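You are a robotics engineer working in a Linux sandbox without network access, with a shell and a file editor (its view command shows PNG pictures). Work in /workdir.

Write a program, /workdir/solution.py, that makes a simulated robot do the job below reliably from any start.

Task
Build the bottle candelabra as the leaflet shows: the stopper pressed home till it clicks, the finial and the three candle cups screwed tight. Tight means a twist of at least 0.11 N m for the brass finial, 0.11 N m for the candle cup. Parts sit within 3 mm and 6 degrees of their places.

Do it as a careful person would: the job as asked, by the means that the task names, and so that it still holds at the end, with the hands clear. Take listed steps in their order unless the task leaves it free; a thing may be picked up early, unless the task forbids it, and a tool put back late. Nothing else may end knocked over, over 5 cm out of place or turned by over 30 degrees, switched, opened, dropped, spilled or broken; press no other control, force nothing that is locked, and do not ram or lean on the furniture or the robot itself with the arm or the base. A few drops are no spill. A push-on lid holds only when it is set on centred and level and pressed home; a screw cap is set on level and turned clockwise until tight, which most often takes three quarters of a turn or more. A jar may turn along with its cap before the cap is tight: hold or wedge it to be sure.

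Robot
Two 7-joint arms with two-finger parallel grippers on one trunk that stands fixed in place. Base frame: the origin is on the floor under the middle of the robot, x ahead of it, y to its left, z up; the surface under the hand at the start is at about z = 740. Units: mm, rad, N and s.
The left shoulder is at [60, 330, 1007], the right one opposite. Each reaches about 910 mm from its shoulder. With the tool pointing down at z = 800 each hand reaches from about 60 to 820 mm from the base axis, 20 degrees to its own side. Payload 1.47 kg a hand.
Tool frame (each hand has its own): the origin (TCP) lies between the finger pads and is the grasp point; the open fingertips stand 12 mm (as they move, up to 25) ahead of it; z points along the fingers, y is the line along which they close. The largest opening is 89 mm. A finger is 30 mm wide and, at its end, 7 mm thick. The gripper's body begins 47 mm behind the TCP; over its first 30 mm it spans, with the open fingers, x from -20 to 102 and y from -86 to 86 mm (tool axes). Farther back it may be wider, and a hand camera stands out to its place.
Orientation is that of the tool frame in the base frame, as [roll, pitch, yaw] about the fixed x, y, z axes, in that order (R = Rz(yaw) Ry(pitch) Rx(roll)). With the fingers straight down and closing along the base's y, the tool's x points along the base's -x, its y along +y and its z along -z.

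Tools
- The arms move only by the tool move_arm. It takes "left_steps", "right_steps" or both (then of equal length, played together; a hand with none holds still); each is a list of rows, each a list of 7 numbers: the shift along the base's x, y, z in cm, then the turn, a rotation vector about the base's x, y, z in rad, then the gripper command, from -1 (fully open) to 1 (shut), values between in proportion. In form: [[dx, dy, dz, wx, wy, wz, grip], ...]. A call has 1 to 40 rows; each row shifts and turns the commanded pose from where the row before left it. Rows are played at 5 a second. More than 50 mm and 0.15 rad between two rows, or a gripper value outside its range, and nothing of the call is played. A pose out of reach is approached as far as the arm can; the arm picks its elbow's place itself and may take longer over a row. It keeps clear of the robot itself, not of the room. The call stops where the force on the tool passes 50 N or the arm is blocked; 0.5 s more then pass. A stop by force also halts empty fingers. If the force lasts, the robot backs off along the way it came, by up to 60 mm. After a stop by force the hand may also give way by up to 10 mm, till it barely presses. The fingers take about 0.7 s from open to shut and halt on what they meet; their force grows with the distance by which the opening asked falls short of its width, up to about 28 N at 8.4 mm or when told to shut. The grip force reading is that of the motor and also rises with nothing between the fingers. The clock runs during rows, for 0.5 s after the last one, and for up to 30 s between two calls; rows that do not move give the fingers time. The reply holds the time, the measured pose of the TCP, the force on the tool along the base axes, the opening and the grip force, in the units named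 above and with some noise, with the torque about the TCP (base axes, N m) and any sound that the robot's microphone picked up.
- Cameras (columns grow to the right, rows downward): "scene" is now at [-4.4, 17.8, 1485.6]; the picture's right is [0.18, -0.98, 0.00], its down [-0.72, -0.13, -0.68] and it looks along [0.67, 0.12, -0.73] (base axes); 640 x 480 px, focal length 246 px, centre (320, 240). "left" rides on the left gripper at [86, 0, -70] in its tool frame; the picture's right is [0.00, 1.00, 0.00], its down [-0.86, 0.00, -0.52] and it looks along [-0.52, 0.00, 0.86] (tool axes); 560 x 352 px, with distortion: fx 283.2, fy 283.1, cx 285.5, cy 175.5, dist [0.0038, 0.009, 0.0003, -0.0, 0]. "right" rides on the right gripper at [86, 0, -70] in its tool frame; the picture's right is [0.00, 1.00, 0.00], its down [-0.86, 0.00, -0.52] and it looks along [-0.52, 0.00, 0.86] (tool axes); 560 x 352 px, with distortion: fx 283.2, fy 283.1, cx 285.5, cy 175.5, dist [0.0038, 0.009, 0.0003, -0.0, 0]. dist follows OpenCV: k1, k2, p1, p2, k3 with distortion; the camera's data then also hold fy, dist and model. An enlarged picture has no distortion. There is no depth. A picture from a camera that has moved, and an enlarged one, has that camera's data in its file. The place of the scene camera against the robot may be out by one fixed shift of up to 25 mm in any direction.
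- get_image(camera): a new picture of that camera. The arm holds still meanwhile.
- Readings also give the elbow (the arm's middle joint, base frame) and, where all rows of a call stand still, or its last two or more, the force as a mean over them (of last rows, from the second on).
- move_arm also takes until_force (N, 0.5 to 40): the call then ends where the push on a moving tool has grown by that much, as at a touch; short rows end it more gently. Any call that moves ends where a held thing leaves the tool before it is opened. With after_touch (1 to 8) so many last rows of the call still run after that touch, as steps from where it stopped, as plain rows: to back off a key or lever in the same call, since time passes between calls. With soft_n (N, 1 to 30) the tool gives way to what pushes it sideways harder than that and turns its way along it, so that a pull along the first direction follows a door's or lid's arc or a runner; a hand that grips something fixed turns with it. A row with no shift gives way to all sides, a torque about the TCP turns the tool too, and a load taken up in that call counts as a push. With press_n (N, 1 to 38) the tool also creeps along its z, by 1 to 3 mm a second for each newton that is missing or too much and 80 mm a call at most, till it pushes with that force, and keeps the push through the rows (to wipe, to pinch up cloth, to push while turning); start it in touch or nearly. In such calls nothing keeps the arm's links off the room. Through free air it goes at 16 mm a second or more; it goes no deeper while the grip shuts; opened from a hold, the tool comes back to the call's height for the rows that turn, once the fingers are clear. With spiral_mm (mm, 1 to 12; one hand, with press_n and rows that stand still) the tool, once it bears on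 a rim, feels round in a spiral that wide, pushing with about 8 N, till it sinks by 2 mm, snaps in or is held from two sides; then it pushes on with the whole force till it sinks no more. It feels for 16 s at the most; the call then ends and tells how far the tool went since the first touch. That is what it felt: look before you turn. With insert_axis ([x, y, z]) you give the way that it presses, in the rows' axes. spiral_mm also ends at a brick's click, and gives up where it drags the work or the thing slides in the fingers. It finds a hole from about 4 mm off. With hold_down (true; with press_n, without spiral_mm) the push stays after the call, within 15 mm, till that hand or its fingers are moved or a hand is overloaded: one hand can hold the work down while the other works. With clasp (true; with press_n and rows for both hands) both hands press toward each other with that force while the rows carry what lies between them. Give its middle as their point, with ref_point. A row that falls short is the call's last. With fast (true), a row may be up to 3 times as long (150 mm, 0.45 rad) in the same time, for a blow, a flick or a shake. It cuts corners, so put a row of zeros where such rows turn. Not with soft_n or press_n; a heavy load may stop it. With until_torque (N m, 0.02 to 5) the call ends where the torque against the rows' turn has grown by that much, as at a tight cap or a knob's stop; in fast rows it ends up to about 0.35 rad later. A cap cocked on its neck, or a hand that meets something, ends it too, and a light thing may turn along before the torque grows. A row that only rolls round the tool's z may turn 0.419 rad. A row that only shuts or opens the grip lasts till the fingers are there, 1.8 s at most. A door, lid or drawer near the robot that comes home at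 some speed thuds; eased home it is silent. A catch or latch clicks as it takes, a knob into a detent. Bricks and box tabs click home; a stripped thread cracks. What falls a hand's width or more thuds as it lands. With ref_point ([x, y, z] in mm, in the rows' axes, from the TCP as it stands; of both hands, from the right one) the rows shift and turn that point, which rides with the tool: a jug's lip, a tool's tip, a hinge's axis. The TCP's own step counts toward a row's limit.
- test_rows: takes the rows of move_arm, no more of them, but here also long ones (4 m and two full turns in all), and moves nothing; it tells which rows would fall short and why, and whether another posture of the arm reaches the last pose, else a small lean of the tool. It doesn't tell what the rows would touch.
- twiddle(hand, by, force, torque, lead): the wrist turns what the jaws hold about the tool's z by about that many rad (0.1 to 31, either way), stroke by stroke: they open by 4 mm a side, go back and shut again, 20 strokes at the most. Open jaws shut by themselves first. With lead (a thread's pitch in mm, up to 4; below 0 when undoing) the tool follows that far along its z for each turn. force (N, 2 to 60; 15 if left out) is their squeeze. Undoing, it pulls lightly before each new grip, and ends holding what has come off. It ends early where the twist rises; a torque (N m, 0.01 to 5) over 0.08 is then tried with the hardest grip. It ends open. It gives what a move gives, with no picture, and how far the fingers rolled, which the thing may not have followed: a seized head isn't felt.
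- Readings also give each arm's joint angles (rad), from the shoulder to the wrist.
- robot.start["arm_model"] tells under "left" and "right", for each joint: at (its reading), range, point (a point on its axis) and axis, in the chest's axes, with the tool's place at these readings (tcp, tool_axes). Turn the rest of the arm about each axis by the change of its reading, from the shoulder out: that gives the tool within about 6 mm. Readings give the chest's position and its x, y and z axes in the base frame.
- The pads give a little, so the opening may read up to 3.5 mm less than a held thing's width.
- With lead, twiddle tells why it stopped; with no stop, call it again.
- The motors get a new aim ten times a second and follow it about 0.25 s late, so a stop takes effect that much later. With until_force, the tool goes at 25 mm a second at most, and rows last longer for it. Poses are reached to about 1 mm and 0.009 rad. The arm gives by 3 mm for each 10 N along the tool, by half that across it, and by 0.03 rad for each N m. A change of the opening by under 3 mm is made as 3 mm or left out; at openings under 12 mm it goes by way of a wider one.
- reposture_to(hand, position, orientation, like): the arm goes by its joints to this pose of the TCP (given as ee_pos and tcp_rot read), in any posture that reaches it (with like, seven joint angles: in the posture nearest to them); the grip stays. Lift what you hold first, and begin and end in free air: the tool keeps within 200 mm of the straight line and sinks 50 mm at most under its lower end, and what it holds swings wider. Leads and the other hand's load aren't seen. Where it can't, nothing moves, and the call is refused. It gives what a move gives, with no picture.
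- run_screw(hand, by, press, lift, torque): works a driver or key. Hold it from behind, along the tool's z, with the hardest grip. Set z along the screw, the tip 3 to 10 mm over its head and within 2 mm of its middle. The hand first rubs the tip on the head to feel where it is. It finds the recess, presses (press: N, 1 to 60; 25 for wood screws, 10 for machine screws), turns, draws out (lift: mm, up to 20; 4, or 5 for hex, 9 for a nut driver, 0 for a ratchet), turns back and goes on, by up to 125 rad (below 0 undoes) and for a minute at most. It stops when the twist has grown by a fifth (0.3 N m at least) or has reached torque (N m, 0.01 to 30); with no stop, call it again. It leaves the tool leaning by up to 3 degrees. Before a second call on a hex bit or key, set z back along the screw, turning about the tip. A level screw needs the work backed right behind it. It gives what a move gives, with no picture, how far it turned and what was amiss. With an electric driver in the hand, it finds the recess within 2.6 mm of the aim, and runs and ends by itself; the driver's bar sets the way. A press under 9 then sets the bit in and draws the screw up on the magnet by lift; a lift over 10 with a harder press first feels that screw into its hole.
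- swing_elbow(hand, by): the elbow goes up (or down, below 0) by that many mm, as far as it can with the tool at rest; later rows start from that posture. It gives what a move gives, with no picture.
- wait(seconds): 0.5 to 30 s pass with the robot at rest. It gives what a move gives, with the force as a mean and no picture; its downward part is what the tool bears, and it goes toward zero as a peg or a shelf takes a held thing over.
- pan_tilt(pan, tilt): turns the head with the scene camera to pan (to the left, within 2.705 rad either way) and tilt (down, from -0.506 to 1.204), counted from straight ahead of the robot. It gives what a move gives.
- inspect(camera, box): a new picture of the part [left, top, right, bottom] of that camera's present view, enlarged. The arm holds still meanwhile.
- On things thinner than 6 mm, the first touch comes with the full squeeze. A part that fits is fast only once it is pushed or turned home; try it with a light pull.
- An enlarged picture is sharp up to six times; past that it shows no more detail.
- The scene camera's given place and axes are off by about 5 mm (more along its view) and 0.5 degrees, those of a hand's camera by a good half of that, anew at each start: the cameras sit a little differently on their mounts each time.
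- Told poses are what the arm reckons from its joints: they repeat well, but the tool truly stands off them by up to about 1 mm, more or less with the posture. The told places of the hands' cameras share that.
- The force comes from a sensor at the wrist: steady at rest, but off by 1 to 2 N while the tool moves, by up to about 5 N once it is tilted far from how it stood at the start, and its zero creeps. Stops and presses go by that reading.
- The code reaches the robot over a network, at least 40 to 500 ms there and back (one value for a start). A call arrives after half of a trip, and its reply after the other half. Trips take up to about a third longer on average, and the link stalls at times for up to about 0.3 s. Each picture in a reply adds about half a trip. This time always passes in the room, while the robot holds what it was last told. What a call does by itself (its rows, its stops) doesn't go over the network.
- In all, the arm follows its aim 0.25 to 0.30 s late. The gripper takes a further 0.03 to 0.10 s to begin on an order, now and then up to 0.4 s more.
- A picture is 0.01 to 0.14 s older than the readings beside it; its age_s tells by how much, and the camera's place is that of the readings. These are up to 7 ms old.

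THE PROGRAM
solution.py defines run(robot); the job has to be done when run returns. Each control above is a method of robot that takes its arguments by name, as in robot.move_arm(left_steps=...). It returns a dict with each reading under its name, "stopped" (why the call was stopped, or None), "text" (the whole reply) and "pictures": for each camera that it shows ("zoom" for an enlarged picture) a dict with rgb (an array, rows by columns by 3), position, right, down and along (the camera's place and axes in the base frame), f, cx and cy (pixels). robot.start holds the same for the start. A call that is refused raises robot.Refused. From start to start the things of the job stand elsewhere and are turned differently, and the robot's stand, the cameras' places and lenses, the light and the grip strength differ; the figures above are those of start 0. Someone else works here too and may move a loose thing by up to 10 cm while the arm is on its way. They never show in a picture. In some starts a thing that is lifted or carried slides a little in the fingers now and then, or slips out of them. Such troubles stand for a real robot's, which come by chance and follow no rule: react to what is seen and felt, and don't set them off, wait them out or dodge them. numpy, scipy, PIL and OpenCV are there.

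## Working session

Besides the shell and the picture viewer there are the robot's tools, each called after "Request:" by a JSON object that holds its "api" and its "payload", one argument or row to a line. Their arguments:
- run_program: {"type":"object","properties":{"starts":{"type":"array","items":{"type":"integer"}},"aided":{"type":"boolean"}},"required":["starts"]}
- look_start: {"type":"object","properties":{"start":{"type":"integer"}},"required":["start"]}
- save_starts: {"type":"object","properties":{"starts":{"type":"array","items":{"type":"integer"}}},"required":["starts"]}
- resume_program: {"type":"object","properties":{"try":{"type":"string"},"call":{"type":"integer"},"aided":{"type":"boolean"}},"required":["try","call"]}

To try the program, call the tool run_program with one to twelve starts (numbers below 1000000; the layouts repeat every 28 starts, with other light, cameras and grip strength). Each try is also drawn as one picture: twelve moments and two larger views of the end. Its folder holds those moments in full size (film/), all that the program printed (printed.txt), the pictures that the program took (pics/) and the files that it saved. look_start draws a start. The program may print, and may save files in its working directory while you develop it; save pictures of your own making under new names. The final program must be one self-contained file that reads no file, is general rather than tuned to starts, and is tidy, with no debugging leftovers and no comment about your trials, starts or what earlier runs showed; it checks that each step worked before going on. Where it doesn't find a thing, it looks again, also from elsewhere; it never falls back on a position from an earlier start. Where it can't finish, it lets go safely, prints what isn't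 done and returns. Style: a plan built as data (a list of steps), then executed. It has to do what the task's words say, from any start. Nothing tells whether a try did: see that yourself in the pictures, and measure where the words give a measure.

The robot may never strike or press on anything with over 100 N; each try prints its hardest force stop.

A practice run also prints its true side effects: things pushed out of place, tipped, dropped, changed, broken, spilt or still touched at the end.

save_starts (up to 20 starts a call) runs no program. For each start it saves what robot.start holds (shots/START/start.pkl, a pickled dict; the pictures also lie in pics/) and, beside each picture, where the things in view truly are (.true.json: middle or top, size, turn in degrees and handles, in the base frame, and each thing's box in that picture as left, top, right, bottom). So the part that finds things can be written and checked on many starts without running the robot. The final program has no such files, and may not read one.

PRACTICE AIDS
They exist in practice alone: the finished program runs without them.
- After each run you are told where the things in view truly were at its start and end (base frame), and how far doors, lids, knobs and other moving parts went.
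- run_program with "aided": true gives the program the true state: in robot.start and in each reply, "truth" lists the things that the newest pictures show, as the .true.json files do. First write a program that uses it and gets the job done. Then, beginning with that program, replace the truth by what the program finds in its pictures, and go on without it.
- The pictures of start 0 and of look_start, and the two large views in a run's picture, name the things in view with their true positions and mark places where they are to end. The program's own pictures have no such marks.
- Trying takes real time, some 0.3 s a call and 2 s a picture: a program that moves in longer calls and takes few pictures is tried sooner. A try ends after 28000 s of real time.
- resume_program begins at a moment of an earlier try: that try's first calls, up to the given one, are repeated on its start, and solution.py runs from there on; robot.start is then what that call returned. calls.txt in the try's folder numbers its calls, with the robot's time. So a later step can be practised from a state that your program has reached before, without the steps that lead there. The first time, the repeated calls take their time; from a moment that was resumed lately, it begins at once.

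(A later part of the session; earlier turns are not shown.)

View /tmp/a.png

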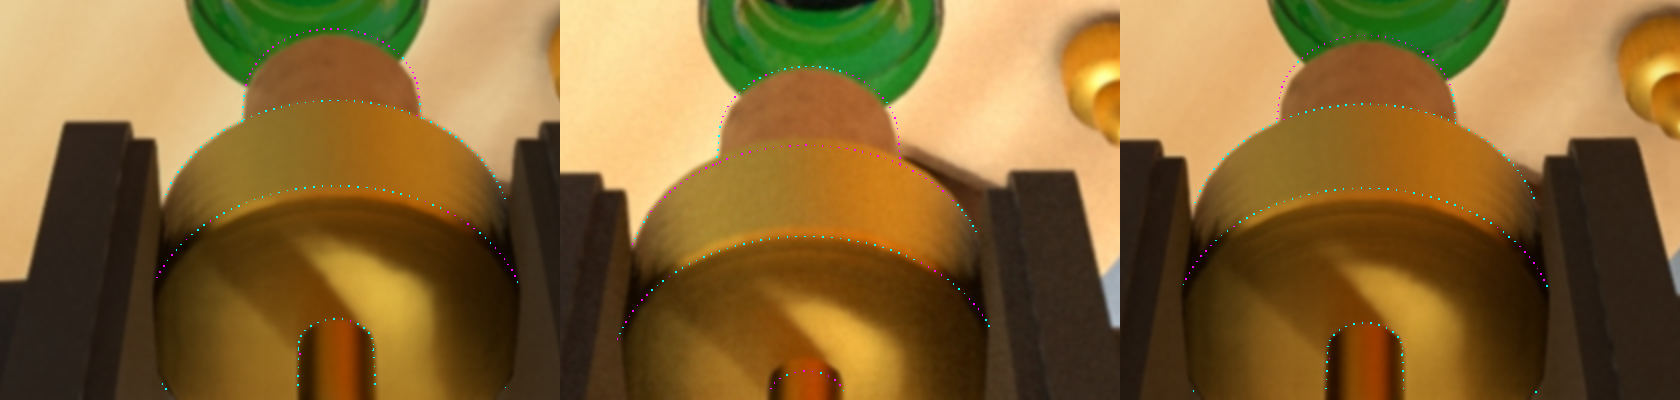

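```bash
cd /workdir && ls -la . src dev && cat src/00_head.py src/10_shapes.py src/11_parts.py
```

```text
.:
total 44
drwxr-xr-x  8 agent agent 4096 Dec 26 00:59 .
drwxr-xr-x 22 root  root  4096 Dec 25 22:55 ..
drwxr-xr-x  2 agent agent 4096 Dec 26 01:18 dev
drwxr-xr-x  2 agent agent 4096 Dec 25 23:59 pics
drwxr-xr-x 54 agent agent 4096 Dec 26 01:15 runs
drwxr-xr-x 32 agent agent 4096 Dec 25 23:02 shots
-rw-r--r--  1 agent agent  589 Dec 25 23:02 show_truth.py
-rw-r--r--  1 agent agent 6192 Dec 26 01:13 solution.py
drwxr-xr-x  2 agent agent 4096 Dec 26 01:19 src
drwxr-xr-x  3 agent agent 4096 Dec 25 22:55 start0

dev:
total 156
drwxr-xr-x 2 agent agent 4096 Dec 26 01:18 .
drwxr-xr-x 8 agent agent 4096 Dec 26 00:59 ..
-rw-r--r-- 1 agent agent 5743 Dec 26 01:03 bundle.py
-rw-r--r-- 1 agent agent 4117 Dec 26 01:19 cams.pkl
-rw-r--r-- 1 agent agent  694 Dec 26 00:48 cond.py
-rw-r--r-- 1 agent agent  953 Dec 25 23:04 e1.py
-rw-r--r-- 1 agent agent 1057 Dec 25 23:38 e10.py
-rw-r--r-- 1 agent agent 1513 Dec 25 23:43 e11.py
-rw-r--r-- 1 agent agent 1570 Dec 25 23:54 e12.py
-rw-r--r-- 1 agent agent  592 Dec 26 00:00 e13.py
-rw-r--r-- 1 agent agent 8721 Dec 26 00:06 e14.py
-rw-r--r-- 1 agent agent 2256 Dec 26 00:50 e15.py
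-rw-r--r-- 1 agent agent  825 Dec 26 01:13 e16.py
-rw-r--r-- 1 agent agent 1267 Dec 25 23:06 e2.py
-rw-r--r-- 1 agent agent 1262 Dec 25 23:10 e3.py
-rw-r--r-- 1 agent agent  823 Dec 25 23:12 e4.py
-rw-r--r-- 1 agent agent 1179 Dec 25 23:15 e5.py
-rw-r--r-- 1 agent agent  674 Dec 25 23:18 e6.py
-rw-r--r-- 1 agent agent  396 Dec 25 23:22 e7.py
-rw-r--r-- 1 agent agent  726 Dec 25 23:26 e8.py
-rw-r--r-- 1 agent agent 1372 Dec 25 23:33 e9.py
-rw-r--r-- 1 agent agent 2041 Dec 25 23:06 kin.py
-rw-r--r-- 1 agent agent 5125 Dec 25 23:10 lib0.py
-rw-r--r-- 1 agent agent 5367 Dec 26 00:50 lib1.py
-rw-r--r-- 1 agent agent 1424 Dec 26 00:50 mock0.py
-rw-r--r-- 1 agent agent  466 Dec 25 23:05 montage.py
-rw-r--r-- 1 agent agent 1483 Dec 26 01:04 mounts.pkl
-rw-r--r-- 1 agent agent 9414 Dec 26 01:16 old_vision.py
-rw-r--r-- 1 agent agent 1808 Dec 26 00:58 rect.py
-rw-r--r-- 1 agent agent  563 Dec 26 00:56 slides.py
-rw-r--r-- 1 agent agent 2913 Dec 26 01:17 vis.py

src:
total 36
drwxr-xr-x 2 agent agent 4096 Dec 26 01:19 .
drwxr-xr-x 8 agent agent 4096 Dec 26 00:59 ..
-rw-r--r-- 1 agent agent  969 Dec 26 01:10 00_head.py
-rw-r--r-- 1 agent agent 4827 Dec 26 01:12 10_shapes.py
-rw-r--r-- 1 agent agent 2298 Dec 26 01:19 11_parts.py
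-rw-r--r-- 1 agent agent 7985 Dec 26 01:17 20_vision.py
-rw-r--r-- 1 agent agent 3254 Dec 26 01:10 22_search.py
"""Builds the bottle candelabra of the leaflet.

Every part is a turned body of known profile. It is found by laying that
profile's edges over a picture, first in a coarse search and then in a
least-squares fit. PLAN, at the end of the file, lists the steps.
Units are mm, degrees, N and N m unless a name says otherwise.
"""
from dataclasses import dataclass, field, replace

import cv2
import numpy as np
from scipy.spatial.transform import Rotation

UP = np.array([0.0, 0.0, 1.0])


def heading(azimuth):
    return np.stack([np.cos(np.radians(azimuth)), np.sin(np.radians(azimuth)), 0.0 * azimuth], -1)


def unit(v):
    return v / np.maximum(np.linalg.norm(v, axis=-1, keepdims=True), 1e-9)


def turn(axis, degrees):
    return Rotation.from_rotvec(np.radians(degrees) * unit(np.asarray(axis, float))).as_matrix()


def level(v):
    return np.array([v[0], v[1], 0.0])


def wrap(degrees, period=360.0):
    return (degrees + period / 2) % period - period / 2


# ---------------------------------------------------------------- the parts' shapes

class Shape:
    """A set of cone rings. A profile runs from the bottom, up the outside, to the inside.

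    Its points are (radius, height, drawn); drawn says whether the circle
    there shows as a line even where it isn't part of the contour.
    """

    def __init__(self, *solids):
        rings, corners = [], []
        for profile, origin, axis in solids:
            axis = unit(np.asarray(axis, float))
            points = np.array(profile, float)
            normals = unit(np.diff(points[:, :2], axis=0))[:, ::-1] * [1, -1]
            for (r0, z0, _), (r1, z1, _) in zip(points, points[1:]):
                rings.append([*origin, *axis, r0, z0, r1, z1 if z1 != z0 else z0 + 0.02])
            for point, before, after in zip(points[1:], normals, normals[1:]):
                corners.append([*origin, *axis, *point, *before, *after])
        self.rings, self.corners = np.array(rings), np.array(corners)
        self.core = self.rings[:, :3] + self.rings[:, 3:6] * self.rings[:, [7, 9]].mean(1, keepdims=True)
        self.core[:, :2] += 0.3 * self.rings[:, [6, 8]].sum(1, keepdims=True) * heading(137 * np.arange(len(rings)))[:, :2]
        ends = np.concatenate([self.rings[:, :3] + self.rings[:, 3:6] * self.rings[:, [k]] for k in (7, 9)])
        radii = np.concatenate([self.rings[:, 6], self.rings[:, 8]])
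        self.height = float(ends[:, 2].max())
        self.radius = float((np.hypot(ends[:, 0], ends[:, 1]) + radii).max())

    def outline(self, eye, spacing):
        """Points, tangents and outward normals of the lines that an eye may see."""
        return [np.concatenate(pair) for pair in zip(self.circles(eye, spacing), self.flanks(eye, spacing))]

    def circles(self, eye, spacing):
        which, share = spread_over(np.maximum(2, 2 * np.pi * self.corners[:, 6] / spacing))
        origin, axis, r, z, drawn, before, after = np.split(self.corners[which], [3, 6, 7, 8, 9, 11], axis=1)
        u = unit(np.cross(axis, [0.6, 0.8, 0.0]))
        out = np.cos(2 * np.pi * share) * u + np.sin(2 * np.pi * share) * np.cross(axis, u)
        points = origin + z * axis + r * out
        before, after = (n[:, :1] * out + n[:, 1:] * axis for n in (before, after))
        facing = [(n * (eye - points)).sum(1) > 0 for n in (before, after)]
        keep = (facing[0] != facing[1]) | (facing[0] & (drawn[:, 0] > 0))
        return points[keep], np.cross(axis, out)[keep], unit(before + after)[keep]

    def flanks(self, eye, spacing):
        origin, axis, r0, z0, r1, z1 = np.split(np.tile(self.rings, (2, 1)), [3, 6, 7, 8, 9], axis=1)
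        side = np.repeat([[-1], [1]], len(self.rings), axis=0)
        length = np.hypot(r1 - r0, z1 - z0)
        nr, nz = (z1 - z0) / length, (r0 - r1) / length
        height = ((eye - origin) * axis).sum(1, keepdims=True)
        aside = eye - origin - height * axis
        cosine = (r0 - nz * (height - z0) / nr) / (np.linalg.norm(aside, axis=1, keepdims=True) + 1e-6)
        out = cosine * unit(aside) + side * np.sqrt(np.maximum(1 - cosine ** 2, 0)) * np.cross(axis, unit(aside))
        start, along = origin + z0 * axis + r0 * out, (r1 - r0) * out + (z1 - z0) * axis
        seen = np.linalg.norm(np.cross(along, unit(eye - start)), axis=1) / spacing
        which, share = spread_over(np.where((nr[:, 0] > 0.05) & (np.abs(cosine[:, 0]) < 1), seen + 0.7, 0))
        return start[which] + share * along[which], unit(along)[which], (nr * out + nz * axis)[which]

    def hides(self, points, eye):
        """For each point: does the shape lie between it and the eye?"""
        origin, axis = self.rings[:, :3], self.rings[:, 3:6]
        r0, z0, r1, z1 = self.rings[:, 6:].T
        slope = (r1 - r0) / (z1 - z0)
        ray = unit(eye - points)
        start = points[:, None] - origin
        z, dz = (start * axis).sum(2), ray @ axis.T
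        r, dr = r0 + slope * (z - z0), slope * dz
        a = 1 - dz ** 2 - dr ** 2
        b = (start * ray[:, None]).sum(2) - z * dz - r * dr
        root = b ** 2 - a * ((start ** 2).sum(2) - z ** 2 - r ** 2)
        hit = np.zeros(root.shape, bool)
        for sign in (-1, 1):
            t = (-b + sign * np.sqrt(np.maximum(root, 0))) / np.where(a == 0, 1e-12, a)
            share = (z + t * dz - z0) / (z1 - z0)
            hit |= (root > 0) & (t > 0.1) & (share >= 0) & (share <= 1)
        return hit.any(1)


def spread_over(counts):
    """Indices repeated by their counts, and for each its even share of the way from 0 to 1."""
    counts = counts.astype(int)
    which = np.repeat(np.arange(len(counts)), counts)
    return which, ((np.arange(len(which)) - (np.cumsum(counts) - counts)[which] + 0.5) / counts[which])[:, None]


def lathe(*profile, at=(0, 0, 0), axis=(0, 0, 1)):
    return profile, at, axis


def bracket_shape():
    solids = [lathe((3.6, 0, 0), (12.6, 0, 1), (12.6, 16, 1), (3.6, 16, 1), (3.6, 0, 0))]
    bends = [(11, 9), (28, 5.2), (44, 4.1), (59, 6.1), (68.5, 13), (ARM, 21)]
    for arm in map(heading, (0, 120, 240)):
        knots = [r * arm + z * UP for r, z in bends]
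        for a, b in zip(knots, knots[1:]):
            solids.append(lathe((3.3, 0, 0), (3.3, np.linalg.norm(b - a), 0), at=a, axis=b - a))
        solids.append(lathe((3.3, 20, 0), (10, 25.5, 0), (10, 28, 1), (2.9, 28, 1), (2.9, 35.6, 0), (2, 37, 1),
                            (0, 37, 0), at=ARM * arm))
    return Shape(*solids)


ARM = 72.0
FOOT = Shape(lathe((0, 0, 0), (74.8, 0, 1), (74.9, 11.9, 0), (70.5, 16.4, 0), (46.5, 23, 0), (38, 35.1, 1),
                   (31.4, 35.1, 1), (29.6, 33.4, 0), (29.6, 10.4, 1), (0, 10.4, 0)))
BOTTLE = Shape(lathe((0, 0, 0), (26.5, 0, 0), (28.9, 4.4, 0), (29.2, 31.6, 1), (29.3, 45.7, 1), (29.3, 58.1, 1),
                     (29.4, 74, 1), (28.9, 86.7, 1), (25.8, 96, 0), (21.4, 104, 1), (15, 122.6, 1), (12.3, 133.4, 0),
                     (13.7, 136.3, 0), (13.7, 140.5, 0), (12.1, 143.4, 0), (13.1, 147.2, 0), (11.7, 150, 0),
                     (0, 150, 0)))
STOPPER = Shape(lathe((0, 0, 0), (7, 0, 1), (8, 3, 0), (8, 22, 0), (14.9, 22, 1), (14.9, 32.5, 1), (12.6, 33.8, 0),
                      (2.9, 33.8, 1), (2.9, 54.3, 0), (2, 55.8, 1), (0, 55.8, 0)))
BRACKET = bracket_shape()
FINIAL = Shape(lathe((0, 0, 0), (9.6, 0, 1), (11.1, 1.8, 0), (11, 14.2, 1), (7.9, 16, 0), (5.4, 16.2, 1),
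                     (6.5, 22.2, 0), (4.9, 28.2, 0), (0, 32.2, 0)))
PAN = Shape(lathe((3.5, 0, 0), (20.9, 0, 1), (23.9, 3.3, 0), (23.9, 10.8, 1), (22.6, 10.8, 1), (22.6, 4, 0),
                  (19.5, 2.2, 0), (3.5, 2.2, 1), (3.5, 0, 0)))
CUP = Shape(lathe((0, 0, 0), (8.9, 0, 1), (9, 7.6, 0), (12.6, 12.5, 1), (12.6, 30.5, 0), (13.4, 33.4, 1),
                  (10.9, 33.4, 1), (9.8, 31, 0), (9.7, 13.6, 1), (0, 13.6, 0)))
CANDLE = Shape(lathe((0, 0, 0), (8, 0, 1), (9.3, 2, 0), (9.3, 66.4, 1), (4.5, 70.1, 0), (0.7, 70.6, 0),
                     (0.7, 77.2, 1), (0, 77.2, 0)))
FINGER_EDGES = [((-11, -0.15, -0.7), (11, -0.15, -0.7)), ((-15.1, 0, -33), (-15.1, 0, -4)),
                ((15.1, 7.05, -16), (15.1, 7.05, -3)), ((15, 2.3, -1.3), (15, 6.3, -1.3))]
```

```bash
cd /workdir && cat src/20_vision.py src/22_search.py
```

```text
# ---------------------------------------------------------------- seeing

@dataclass
class Body:
    """A shape at a place: p is the middle of its bottom, R its axes."""
    shape: Shape
    p: np.ndarray
    R: np.ndarray = field(default_factory=lambda: np.eye(3))
    match: float = 0.0

    @property
    def axis(self):
        return self.R[:, 2]

    @property
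    def lean(self):
        return float(np.degrees(np.arccos(np.clip(self.R[2, 2], -1, 1))))

    @property
    def yaw(self):
        return float(np.degrees(np.arctan2(self.R[1, 0], self.R[0, 0])))

    @property
    def middle(self):
        return self.at(self.shape.height / 2)

    def at(self, height):
        return self.p + height * self.axis

    def shifted(self, shift):
        return replace(self, p=self.p + shift)

    def turned(self, R, about):
        return replace(self, p=about + R @ (self.p - about), R=R @ self.R)

    def hides(self, points, eye):
        return self.shape.hides((points - self.p) @ self.R, (eye - self.p) @ self.R)


@dataclass
class Block:
    """A box from low to high in the frame (p, R): a stand-in for a finger."""
    p: np.ndarray
    R: np.ndarray
    low: tuple
    high: tuple

    def hides(self, points, eye):
        start = (points - self.p) @ self.R
        ray = (eye - points) @ self.R + 1e-9
        a, b = (self.low - start) / ray, (self.high - start) / ray
        return np.maximum(np.minimum(a, b).max(1), 0) < np.minimum(np.maximum(a, b).min(1), 1)


def finger_reach(opening):
    """How far the fingertips stand ahead of the TCP."""
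    return float(np.interp(opening, [0, 14, 30, 40, 48, 55, 70, 89], [24.2, 24.8, 24.4, 23.6, 22.8, 21.7, 18, 11.9]))


def finger_blocks(p, R, opening):
    tip, blocks = finger_reach(opening), []
    for half_width, inner, outer, front, back in ((15.7, -0.7, 8, -0.7, 50), (13, 7, 15, 13, 50), (20, 4, 45, 36, 75)):
        for side in (-1, 1):
            low, high = sorted(side * (opening / 2 + y) for y in (inner, outer))
            blocks.append(Block(p, R, (-half_width, low, tip - back), (half_width, high, tip - front)))
    return blocks


def fingertips(opening):
    """The straight edges of both fingertips, in the tool frame."""
    edges = []
    for side in (-1, 1):
        for ends in FINGER_EDGES:
            a, b = (np.array([x, side * (opening / 2 + y), finger_reach(opening) + z]) for x, y, z in ends)
            edges.append(lathe((0.01, 0, 0), (0.01, np.linalg.norm(b - a), 0), (0, 0, 0), at=a, axis=b - a))
    return Shape(*edges)


class View:
    """One undistorted picture, taken from eye; the rows of axes are its right, down and along."""

    def __init__(self, picture, eye, axes, screens=()):
        self.rgb = cv2.GaussianBlur(np.asarray(picture["rgb"], np.float32), (0, 0), 0.8)
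        self.channels = np.dstack([self.rgb, 200 * np.ptp(self.rgb, axis=2) / (self.rgb.max(2) + 30)])
        self.f, self.centre = float(picture["f"]), np.array([picture["cx"], picture["cy"]]) - 0.5
        self.eye, self.axes, self.screens = eye, axes, list(screens)

    def project(self, points):
        local = (points - self.eye) @ self.axes.T
        return self.centre + self.f * local[..., :2] / np.maximum(local[..., 2:], 1.0)

    def inside(self, pixels, margin=0):
        rows, columns = self.rgb.shape[:2]
        return ((pixels >= margin) & (pixels <= np.array([columns, rows]) - 1 - margin)).all(-1)

    def pixel_size(self, point):
        return max(float((point - self.eye) @ self.axes[2]), 1.0) / self.f

    def lines(self, body, others=(), spacing=4.0, whole=False):
        """The body's edge points (in its own frame) and their normals in the picture.

        They are those in sight, or with whole all that the body doesn't hide itself.
        """
        own, tangents, normals = body.shape.outline((self.eye - body.p) @ body.R,
                                                    spacing * self.pixel_size(body.middle))
        points = body.p + own @ body.R.T
        pixels = self.project(points)
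        keep = np.flatnonzero(self.inside(pixels, 3) | whole)
        lifted = points + 0.25 * normals @ body.R.T
        for screen in [body] if whole else [body, *others, *self.screens]:
            keep = keep[~screen.hides(lifted[keep], self.eye)]
        along = unit(self.project(points[keep] + 0.1 * tangents[keep] @ body.R.T) - pixels[keep])
        return own[keep], along[:, ::-1] * [1, -1]

    def edge_offsets(self, pixels, normals, reach):
        """How far along each normal the best edge within reach lies, and how clear it is (0 to 1)."""
        steps = np.arange(-reach - 1, reach + 1.01, 0.5)
        line = pixels[:, None] + steps[:, None] * normals[:, None]
        along = normals[:, None, ::-1] * [1, -1]
        colour = sum(sample(self.channels, line + k * along) for k in (-1.5, 0, 1.5)) / 3
        slope = np.linalg.norm(colour[:, 2:] - colour[:, :-2], axis=2)
        left, middle, right = slope[:, :-2], slope[:, 1:-1], slope[:, 2:]
        clear = ((middle > left) & (middle >= right)) * middle ** 2 / (middle ** 2 + FAINT_EDGE ** 2)
        merit = clear * middle ** 0.3 * np.exp(-0.5 * (steps[2:-2] / (0.7 * reach)) ** 2)
        best = np.arange(len(pixels)), merit.argmax(1)
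        bend = np.minimum(left[best] - 2 * middle[best] + right[best], -1e-6)
        shift = np.clip(0.25 * (left[best] - right[best]) / bend, -0.25, 0.25)
        return steps[2:-2][best[1]] + shift, clear[best]


FAINT_EDGE = 4.0


def sample(image, pixels, border=cv2.BORDER_REPLICATE):
    pixels = pixels.astype(np.float32)
    return cv2.remap(image, pixels[..., 0], pixels[..., 1], cv2.INTER_LINEAR, borderMode=border)


def fit(view, body, slack, others=(), start=1.5):
    """The body, moved till its edges lie on those of the view; its match is the share of them that was found.

    slack tells how far it may be off: sideways, in height, in lean and in yaw.
    The edges are first sought within start, then nearer and nearer.
    """
    side, height, lean, yaw = slack
    spread = np.array([side, side, height, *np.radians([lean, lean, yaw])])
    size = view.pixel_size(body.middle)
    widest = float(np.clip(start / size, 2.5, 30))
    moved = np.zeros(6)
    for reach in np.round(2 * np.geomspace(widest, 1.8, 5 + int(widest / 5))) / 2:
        own, normals = view.lines(body, others)
        if len(own) < 8:
            return replace(body, match=0.0)
        arms = own @ body.R.T
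        local = (body.p + arms - view.eye) @ view.axes.T
        offsets, clear = view.edge_offsets(view.project(body.p + arms), normals, reach)
        by_shift = np.c_[normals, -(normals * local[:, :2]).sum(1) / local[:, 2]] * view.f / local[:, 2:] @ view.axes
        matrix = np.c_[by_shift, np.cross(arms - body.shape.height / 2 * body.axis, by_shift)]
        noise = np.hypot(0.4, 0.08 / size) * np.sqrt(max(len(own), 20) / 20)
        step = np.zeros(6)
        for width in (0.6 * reach, 0.4 * reach, 0.3 * reach):
            weighted = matrix.T * clear / (1 + ((offsets - matrix @ step) / width) ** 2) ** 2 / noise ** 2
            step = np.linalg.solve(weighted @ matrix + np.diag(spread ** -2.0), weighted @ offsets - moved / spread ** 2)
        moved += step
        hits = (np.abs(offsets - matrix @ step) < 1.0) & (clear > 0.4)
        body = body.turned(Rotation.from_rotvec(step[3:]).as_matrix(), body.middle).shifted(step[:3])
    return replace(body, match=float(hits.sum() / max(len(hits), 25)))


def best_fit(view, body, slack, others=(), start=1.5):
    """Like fit, but from several places round about: rims have double edges that one start may mix up."""
    best = fit(view, body, slack, others, start)
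    for shift in start * 0.7 * np.r_[heading(np.arange(0, 360, 60)), [UP, -UP]]:
        if best.match > 0.92:
            break
        other = fit(view, body.shifted(shift * [1, 1, min(slack[1], 1)]), slack, others, start)
        if other.match > best.match + 0.03:
            best = other
    return best


def edge_field(view, blur):
    """Per pixel, the direction of the edges nearby, as the cosine and sine of twice their normal's angle."""
    smooth = cv2.GaussianBlur(view.channels, (0, 0), max(0.3, blur / 2.5))
    gx, gy = (cv2.Sobel(smooth, -1, *order, scale=max(1.4, blur) / 8) for order in ((1, 0), (0, 1)))
    xx, yy, xy = ((a * b).sum(2) for a, b in ((gx, gx), (gy, gy), (gx, gy)))
    directions = np.dstack([xx - yy, 2 * xy]) / (xx + yy + (2.5 * FAINT_EDGE) ** 2)[..., None]
    return cv2.GaussianBlur(directions, (0, 0), max(0.6, blur / 2.5))


def colour_mask(view, colour):
    hsv = cv2.cvtColor(view.rgb / 255, cv2.COLOR_RGB2HSV)
    hsv[..., 0] = wrap(hsv[..., 0])
    return ((hsv >= colour[0]) & (hsv <= colour[1])).all(2).astype(np.float32)


def search(view, poses, colour, centre, radius, count):
    """The likeliest places within radius of centre for any of these bodies, each kept at its height and turn."""
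    centre = np.array([*centre[:2], poses[0].middle[2]])
    step = float(np.clip(poses[0].shape.radius / 9, 1.6, 3.5))
    size = float(np.clip(view.pixel_size(centre), 0.15, 1.5))
    directions, mask = edge_field(view, step / size), colour_mask(view, colour)
    half = int(min(radius, 0.15 * view.f * size, 40 * step) / step) + 1
    offsets = step * np.mgrid[-half:half + 1, -half:half + 1, :1].reshape(3, -1).T
    pitch = (2 * half + 1) * step
    rings = int(radius / pitch + 0.5)
    found = []
    for tile in centre + pitch * np.mgrid[-rings:rings + 1, -rings:rings + 1, :1].reshape(3, -1).T:
        grid = tile + offsets
        grid = grid[view.inside(view.project(grid)) & (np.linalg.norm(grid - centre, axis=1) < radius)]
        for screen in view.screens:
            grid = grid[~screen.hides(grid, view.eye)]
        for pose in poses if len(grid) else ():
            shifts = (grid - pose.middle) * [1, 1, 0]
            core = pose.p + pose.shape.core @ pose.R.T
            shares = sample(mask, view.project(core + shifts[:, None]), cv2.BORDER_CONSTANT).mean(1)
            shifts, shares = shifts[shares > 0.35], shares[shares > 0.35]
            if not len(shifts):
                continue
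            body = replace(pose, p=pose.p + shifts.mean(0))
            own, normals = view.lines(body, spacing=max(4.0, 2 * step / size), whole=True)
            twice = np.c_[normals[:, 0] ** 2 - normals[:, 1] ** 2, 2 * normals[:, 0] * normals[:, 1]]
            pixels = view.project(pose.p + own @ pose.R.T + shifts[:, None])
            scores = (sample(directions, pixels, cv2.BORDER_CONSTANT) * twice).sum(2).mean(1) * np.sqrt(shares)
            for _ in range(3):
                best = scores.argmax()
                found.append(replace(pose, p=pose.p + shifts[best], match=float(scores[best])))
                scores[np.linalg.norm(shifts - shifts[best], axis=1) < 6 * step] = -1
    return apart([body for body in found if body.match > 0.12], 5 * step)[:count]


def apart(bodies, gap):
    """The bodies, best match first, without those that lie within gap of a better one."""
    kept = []
    for body in sorted(bodies, key=lambda b: -b.match):
        if all(np.linalg.norm(level(body.middle - other.middle)) > gap for other in kept):
            kept.append(body)
    return kept
```

```bash
cd /workdir && cat dev/lib1.py dev/e14.py
```

```text
import json, pickle
import numpy as np, cv2
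from PIL import Image
from scipy.spatial.transform import Rotation as Rot
np.set_printoptions(precision=1,suppress=True,linewidth=200)
UP=np.array([0,0,1.])
def ori(az,tilt=0.):
    return Rot.from_euler('ZY',[az,-tilt],degrees=True).as_matrix()@np.diag([1.,-1.,-1.])
def hdir(az): return np.array([np.cos(np.radians(az)),np.sin(np.radians(az)),0.])
def reach(w): return np.interp(w,[0,14,30,40,48,55,70,89],[24.2,24.8,24.4,23.6,22.8,21.7,18,11.9])
class Hand:
    def __init__(s,bot,name):
        s.bot=bot; s.name=name; s.sync(); w=s.read('width')
        s.g=1. if s.read('gripper_force')>10 else float(np.clip(1-2*w/89,-1,1))
    def read(s,k): return s.bot.last[f'{s.name}_{k}']
    @property
    def pos(s): return np.array(s.read('ee_pos'),float)
    @property
    def rot(s): return Rot.from_euler('xyz',s.read('tcp_rot')).as_matrix()
    @property
    def F(s): return np.array(s.read('ft_force'),float)
    def angles(s,R):
        a=np.degrees(np.arctan2(R[0,1],-R[1,1]))
        if s.name=='left' and a>140: a-=360
        if s.name=='right' and a<-140: a+=360
        return a,np.degrees(np.arctan2(R[2,0],-R[2,2]))
    def sync(s):
        s.p=s.pos; s.R=s.rot; s.az,s.tilt=s.angles(s.R)
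    def say(s,tag=''):
        r=s.bot.last; a,t=s.angles(s.rot)
        extra=[l[:250] for l in r['text'].split('\n') if not l.startswith(('left','right','chest','head','time','stopped'))]
        print(f"[{r['time']:.1f}] {tag} {s.name[0]} p={s.pos} e={s.pos-s.p} az={a:.1f} t={t:.1f} F={s.F} T={s.read('torque')} w={s.read('width')} gf={s.read('gripper_force')} {(r['stopped'] or '')[:200]} {extra or ''}")
    def play(s,poses,tag='',**kw):
        """poses: (p,az,tilt,grip)"""
        for i in range(0,len(poses),40):
            rows=[]; p,R=s.p,s.R; chunk=poses[i:i+40]
            for q,az,tilt,g in chunk:
                d=np.round((q-p)/10,2); w=np.round(Rot.from_matrix(ori(az,tilt)@R.T).as_rotvec(),3)
                rows.append([float(x) for x in (*d,*w,g)]); p,R=p+10*d,Rot.from_rotvec(w).as_matrix()@R
            s.bot.last=s.bot.r.move_arm(**{s.name+'_steps':rows},**kw)
            _,s.az,s.tilt,s.g=chunk[-1]; s.p,s.R=p,R
            if s.bot.last['stopped']:
                s.sync(); s.say(tag); return False
        s.say(tag); return True
    def line(s,p,az=None,tilt=None,step=40.,turn=8.,start=None):
        p0,a0,t0,g=start or (s.p,s.az,s.tilt,s.g); p=np.array(p,float)
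        az=a0 if az is None else az; tilt=t0 if tilt is None else tilt
        n=int(max(1,np.ceil(np.linalg.norm(p-p0)/step),np.ceil(np.hypot(az-a0,tilt-t0)/turn)))
        return [(p0+(p-p0)*k,a0+(az-a0)*k,t0+(tilt-t0)*k,g) for k in np.arange(1,n+1)/n]
    def to(s,p,az=None,tilt=None,step=40.,turn=8.,tag='to',**kw): return s.play(s.line(p,az,tilt,step,turn),tag,**kw)
    def by(s,d,step=40.,tag='by',**kw): return s.to(s.p+d,step=step,tag=tag,**kw)
    def grip(s,w,n=1): return s.play([(s.p,s.az,s.tilt,float(np.clip(1-2*w/89,-1,1)))]*n,'grip')
    def arc(s,c,az,dz=0.,turn=8.,start=None):
        p0,a0,t0,g=start or (s.p,s.az,s.tilt,s.g); n=int(max(1,np.ceil(abs(az-a0)/turn))); c=np.array([c[0],c[1],0.])
        return [(c+Rot.from_euler('z',(az-a0)*k,degrees=True).apply(p0-c)+UP*dz*k,a0+(az-a0)*k,t0,g) for k in np.arange(1,n+1)/n]
    def camera(s):
        R=s.rot; p=s.pos+R@[86,0,-70]
        return dict(position=p,right=R@[0,1,0],down=R@[-.856,0,-.517],along=R@[-.517,0,.856],f=283.2,cx=285.5,cy=175.5)
    def look_at(s,P,az,pitch,dist):
        """camera looks toward azimuth az, pitch degrees below level; camera under the gripper"""
        R=ori(az+180,-(90-pitch-31.1)); d=hdir(az)*np.cos(np.radians(pitch))-UP*np.sin(np.radians(pitch))
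        return np.array(P)-dist*d-R@[86,0,-70],-(90-pitch-31.1)
def corner(axis_xy,z,az,tilt,w,lead=1.):
    R=ori(az,tilt); c=np.array([axis_xy[0],axis_xy[1],z])
    if tilt==0: return c+UP*reach(w)
    return c-lead*hdir(az)-R@[-15,0,reach(w)]
def proj(c,P):
    d=np.array(P,float)-c['position']; z=d@c['along']
    return c['cx']+c['f']*(d@c['right'])/z, c['cy']+c['f']*(d@c['down'])/z, z
class Bot:
    def __init__(s,robot):
        s.r=robot; s.last=robot.start; s.L=Hand(s,'left'); s.R=Hand(s,'right')
    def save(s,p,name,r=None):
        Image.fromarray(p['rgb']).save(name+'.png')
        d={k:v for k,v in p.items() if k!='rgb'}; d['state']={k:v for k,v in s.last.items() if k not in('pictures','text')}
        if r is not None: d['truth']=r.get('truth')
        pickle.dump(d,open(name+'.pkl','wb'))
    def shot(s,cam,name):
        r=s.r.get_image(camera=cam); s.save(r['pictures'][cam],name,r); return r['pictures'][cam]
    def zoom(s,h,P,half,name):
        c=h.camera(); u,v,z=proj(c,P); W,H=(560,352)
        hv=min(max(half*c['f']/z,H/12),H/2); hu=hv*W/H
        u=np.clip(u,hu,W-hu); v=np.clip(v,hv,H-hv)
        r=s.r.inspect(camera=h.name,box=[float(u-hu),float(v-hv),float(u+hu),float(v+hv)]); p=r['pictures']['zoom']
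        s.save(p,name,r); return r
    def truth(s,names,r=None,near=None):
        r=r or s.r.get_image(camera='scene'); out=[]
        for x in r.get('truth') or []:
            if any(n in x['name'] for n in names) and (near is None or x['centre'][2]>near):
                print('   T',x['name'],x.get('centre'),'yaw',x.get('yaw'),'tilt',x.get('tilt'),x.get('foot_top_z')); out.append(x)
        return out
def run(robot):
    b=Bot(robot); L,R=b.L,b.R
    foot0=[dict(name='iron foot',centre=[685.,70.,766.],foot_top_z=[749.,784.])]
    def T(fresh=True):
        r=b.last
        return [x for x in r.get('truth') or [] if 'foot' not in x['name']]+foot0
    def find(name,near=None,ts=None):
        c=[x for x in (ts or T()) if name in x['name']]
        if not c: print('   not seen',name); return None
        if near is not None: c.sort(key=lambda x:np.linalg.norm(np.array(x['centre'])[:len(near)]-near))
        return c[0]
    held={}
    say0=Hand.say
    def say(s,tag=''):
        say0(s,tag)
        if s.name in held:
            x=find(held[s.name],s.pos,b.last.get('truth') or [{'name':''}])
            if x: print('      H',x['name'],x['centre'],'d',np.array(x['centre'])-s.pos,'yaw',x.get('yaw'),'tilt',x.get('tilt'),x.get('foot_top_z'))
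    Hand.say=say
    def ref(x):
        c=np.array(x['centre'][:2])
        if 'bracket' in x['name']: c=c-18*hdir(x['yaw']+90)[:2]
        return c
    def look(h,name,P,half,tag):
        r=b.zoom(h,P,half,tag); x=find(name,np.array(P[:2]),r.get('truth') or [{'name':''}]) or find(name,np.array(P[:2]))
        print('   look',tag,x and (x['centre'],x.get('yaw'),x.get('tilt')))
        return x
    def pick(h,name,x,tcp,w,half,tag,up=60,zc=770):
        """tcp(xy,x)->(p,az,tilt)"""
        h.g=1-2*w/89
        for k in range(4):
            c=ref(x); p,az,t=tcp(c,x)
            h.to([p[0],p[1],max(p[2]+up,h.p[2])],az,t); h.to(p+UP*up)
            x=look(h,name,[*c,zc],half,f'{tag}_pre{k}')
            if np.linalg.norm(ref(x)-c)>2: print('   MOVED',ref(x)-c); h.by(UP*60); continue
            h.to(p+UP*12); h.to(p,step=5)
            x2=find(name,c,b.last.get('truth') or [{'name':''}])
            if x2 and np.linalg.norm(ref(x2)-c)>2: print('   MOVED LATE',ref(x2)-c); h.by(UP*120); x=x2; continue
            off=h.pos-[*c,x['foot_top_z'][0]]
            held[h.name]=name
            h.grip(0); b.zoom(h,[*c,zc],half,f'{tag}_grip'); h.by(UP*25,step=10)
            return off
    def put(h,name,c,z,off,tag,half,zt,up=25):
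        h.to([*(c+off[:2]),max(h.p[2],z+off[2]+up)]); h.to([*(c+off[:2]),z+off[2]+up])
        r=b.zoom(h,[*c,zt+up*.6],half,tag+'_hover')
        x=find(name,np.array([*c,z+up]),r.get('truth') or [{'name':''}])
        if x is None or h.read('width')<3: raise SystemExit
        new=h.pos-[*ref(x),x['foot_top_z'][0]]; print('   off',off,'->',new,'tilt',x.get('tilt'))
        if np.linalg.norm(new-off)>1.5 and np.linalg.norm(new-off)<30: off=new
        h.to([*(c+off[:2]),z+off[2]+4],step=10)
        return off
    def free(h,w,up=50):
        held.pop(h.name,None); h.grip(w); h.by(UP*up,step=20)
    def state(tag):
        ts=T(); print('  STATE',tag,[(x['name'].split()[-1],x['centre'],x.get('tilt')) for x in ts if 'board' not in x['name'] and 'towel' not in x['name'] and 'shirt' not in x['name']])
    L.to([420,480,1050],0,42); R.to([450,-230,1050],0,42)
    b.last=robot.pan_tilt(pan=0.,tilt=.84)
    R.to([500,-130,1030],0,42); robot.get_image(camera='right'); R.to([420,-330,1050])
    ts=T(); by=lambda n:sorted([x for x in ts if n in x['name']],key=lambda x:-x['centre'][1])
    foot=by('foot')[0]; c=ref(foot)
    try:
        # calibration views
        for h,views in ((L,[(30,30),(-60,30),(-60,0),(-150,0),(30,0)]),(R,[(30,42),(70,42),(-10,42),(30,20)])):
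            for k,(az,t) in enumerate(views):
                Q=ori(az,t); p=np.array([*c,775])-260*(Q@[-.6,0,.8] if False else Q@[-.42,0,.907])-Q@[86,0,-70]
                if k==0: h.to([p[0]-100,p[1]+(150 if h is L else -150),1050],az,t)
                h.to(p,az,t); b.zoom(h,[*c,770],90,f'cal_{h.name}{k}')
            h.to([500,330 if h is L else -330,1020],-60 if h is L else 30,0 if h is L else 42)
        top=lambda z:(lambda c,x:(np.array([*c,z]),-60,0))
        off=pick(L,'bottle',by('bottle')[0],top(905),60,80,'bottle',up=50,zc=850)
        L.by(UP*25); c=ref(find('foot'))
        off=put(L,'bottle',c,790-4,off,'bottle',70,775,up=8)
        L.to([*(c+off[:2]),759+off[2]],step=4); free(L,60,50); state('bottle')
        off=pick(L,'stopper',by('stopper')[0],top(799),55,35,'stopper',zc=785)
        L.by(UP*170); x=find('bottle'); c=ref(x)
        off=put(L,'stopper',c,909,off,'stopper',35,909,up=15)
        L.to([*(c+off[:2]),887+off[2]],step=3)
        for k in range(9):
            L.by(-UP*3,step=1.5)
            if 'snap' in b.last['text'] or L.F[2]>32: break
        L.to(L.pos+UP*1,step=4); free(L,55,50); state('stopper')
        def br(c,x):
            a=x['yaw']+90+120; return np.array([*(c+32*hdir(a)[:2]),779]),a-180,0
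        L.to([600,250,990])
        off=pick(L,'bracket',by('bracket')[0],br,40,80,'bracket',zc=775)
        L.by(UP*180); c=ref(find('stopper'))
        off=put(L,'bracket',c,943,off,'bracket',40,935,up=12)
        L.to([*(c+off[:2]),920+off[2]],step=3); free(L,40,45); state('bracket')
        L.to([560,150,990])
        off=pick(L,'finial',by('finial')[0],top(775.5),50,30,'finial',zc=765)
        L.by(UP*190); c=ref(find('stopper'))
        off=put(L,'finial',c,943,off,'finial',30,943,up=14)
        L.to([*(c+off[:2]),941.5+off[2]],step=1.5)
        held.pop('left')
        L.play(L.arc(c,-180,-.33,turn=20),'stroke')
        R.g=-1; R.to([480,0,1000],10,60); R.to([560,70,860],0,70)
        R.to(np.array([*c,825])-ori(0,70)[:,2]*3,0,70,step=20); R.grip(0)
        for k in range(9):
            L.grip(30); L.play(L.arc(c,120,0,turn=23.5),'back'); L.by(-UP*.85); L.grip(0)
            if not L.play(L.arc(c,-180,0,turn=15),'stroke',until_torque=.06): break
        if L.az<-120: L.grip(30); L.play(L.arc(c,0,0,turn=23.5),'back'); L.grip(0)
        for k in range(10):
            L.play(L.arc(c,L.az-4,0,turn=2),'tight')
            if L.read('torque')[2]>.18: break
        free(L,40,40); R.grip(89); R.to([560,70,860],0,70,step=20); R.to([480,-50,1000],20,42)
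        L.to([500,330,1020],-60,0); state('finial')
        def studs():
            x=find('bracket'); c=ref(x); a=x['yaw']+90
            return [c+72*hdir(a+k)[:2] for k in (0,120,240)]
        cg=lambda z,w:(lambda c,x:(corner(c,z,30,42,w),30,42))
        def observe(P):
            Q=ori(-60,90); L.to(np.array(P)-340*(Q@[-.517,0,.856])-Q@[86,0,-70],-60,90)
        for k,x in enumerate(by('pan')):
            off=pick(R,'pan',x,cg(750.5,48),70,35,f'pan{k}',up=50,zc=755)
            R.to([*R.p[:2],1030]); s=studs()[k]; observe([*s,960])
            R.to([*(s+off[:2]-35*hdir(30)[:2]),958+off[2]+15]); b.zoom(R,[*s,958],45,f'pan{k}_aside')
            off=put(R,'pan',s,958,off,f'pan{k}',30,958,up=8); b.zoom(L,[*s,960],30,f'pan{k}_obs')
            R.to([*(s+off[:2]),950+off[2]],step=2); free(R,62,50); b.zoom(R,[*s,958],35,f'pan{k}_done'); R.to([600,-100,1040])
        state('pans')
        L.g=-1; L.to([520,290,1000],-60,70); c=ref(find('bottle'))
        L.to([*(c-125*hdir(-60)[:2]),860],-60,70); L.to(np.array([*c,825])-ori(-60,70)[:,2]*3,step=20); L.grip(0)
        for k,x in enumerate(by('cup')):
            off=pick(R,'cup',x,cg(763,25),50,30,f'cup{k}',up=50,zc=775)
            R.to([*R.p[:2],1030]); s=studs()[k]
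            R.to([*(s+off[:2]-30*hdir(30)[:2]),958+off[2]+10]); b.zoom(R,[*s,965],40,f'cup{k}_aside')
            off=put(R,'cup',s,958,off,f'cup{k}',30,975,up=8)
            R.play(R.arc(s,70)); R.to([*R.p[:2],955+off[2]],step=1.5)
            for j in range(3):
                if R.F[2]>1.2: break
                R.by(-UP*1.)
            for j in range(30):
                R.play(R.arc(s,-10,-80/360),'stroke'); t1=R.read('torque')[2]
                R.grip(38); t0=R.read('torque')[2]; print('   twist',j,round(t1-t0,2))
                if t1-t0>.13: break
                R.play(R.arc(s,70),'back'); R.grip(0)
            free(R,45,50); R.to([*R.p[:2],1060],30); b.zoom(R,[*s,980],35,f'cup{k}_done'); R.to([600,-100,1050])
        state('cups')
        L.grip(89); L.to([*(c-125*hdir(-60)[:2]),860],step=20); L.to([520,290,1000],-60,70)
        for k,x in enumerate(by('candle')[0:] if False else by('red candle')):
            off=pick(R,'red candle',x,cg(784,19),45,40,f'can{k}',up=70,zc=800)
            R.to([*R.p[:2],1075]); s=studs()[k]; x=find('cup',np.array([*s,970])); s=ref(x); zt=x['foot_top_z'][1]; observe([*s,990])
            R.to([*(s+off[:2]-30*hdir(30)[:2]),zt+off[2]+10]); b.zoom(R,[*s,zt],40,f'can{k}_aside')
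            off=put(R,'red candle',s,zt,off,f'can{k}',30,zt+50,up=8); b.zoom(L,[*s,zt+5],35,f'can{k}_obs')
            R.to([*(s+off[:2]),zt-20+off[2]],step=3); free(R,40,60); R.to([600,-100,1120])
    except SystemExit:
        print('LOST'); state('lost'); b.shot('scene','lost')
    state('end')
    print('done')
    for k in range(12): print('.')
```

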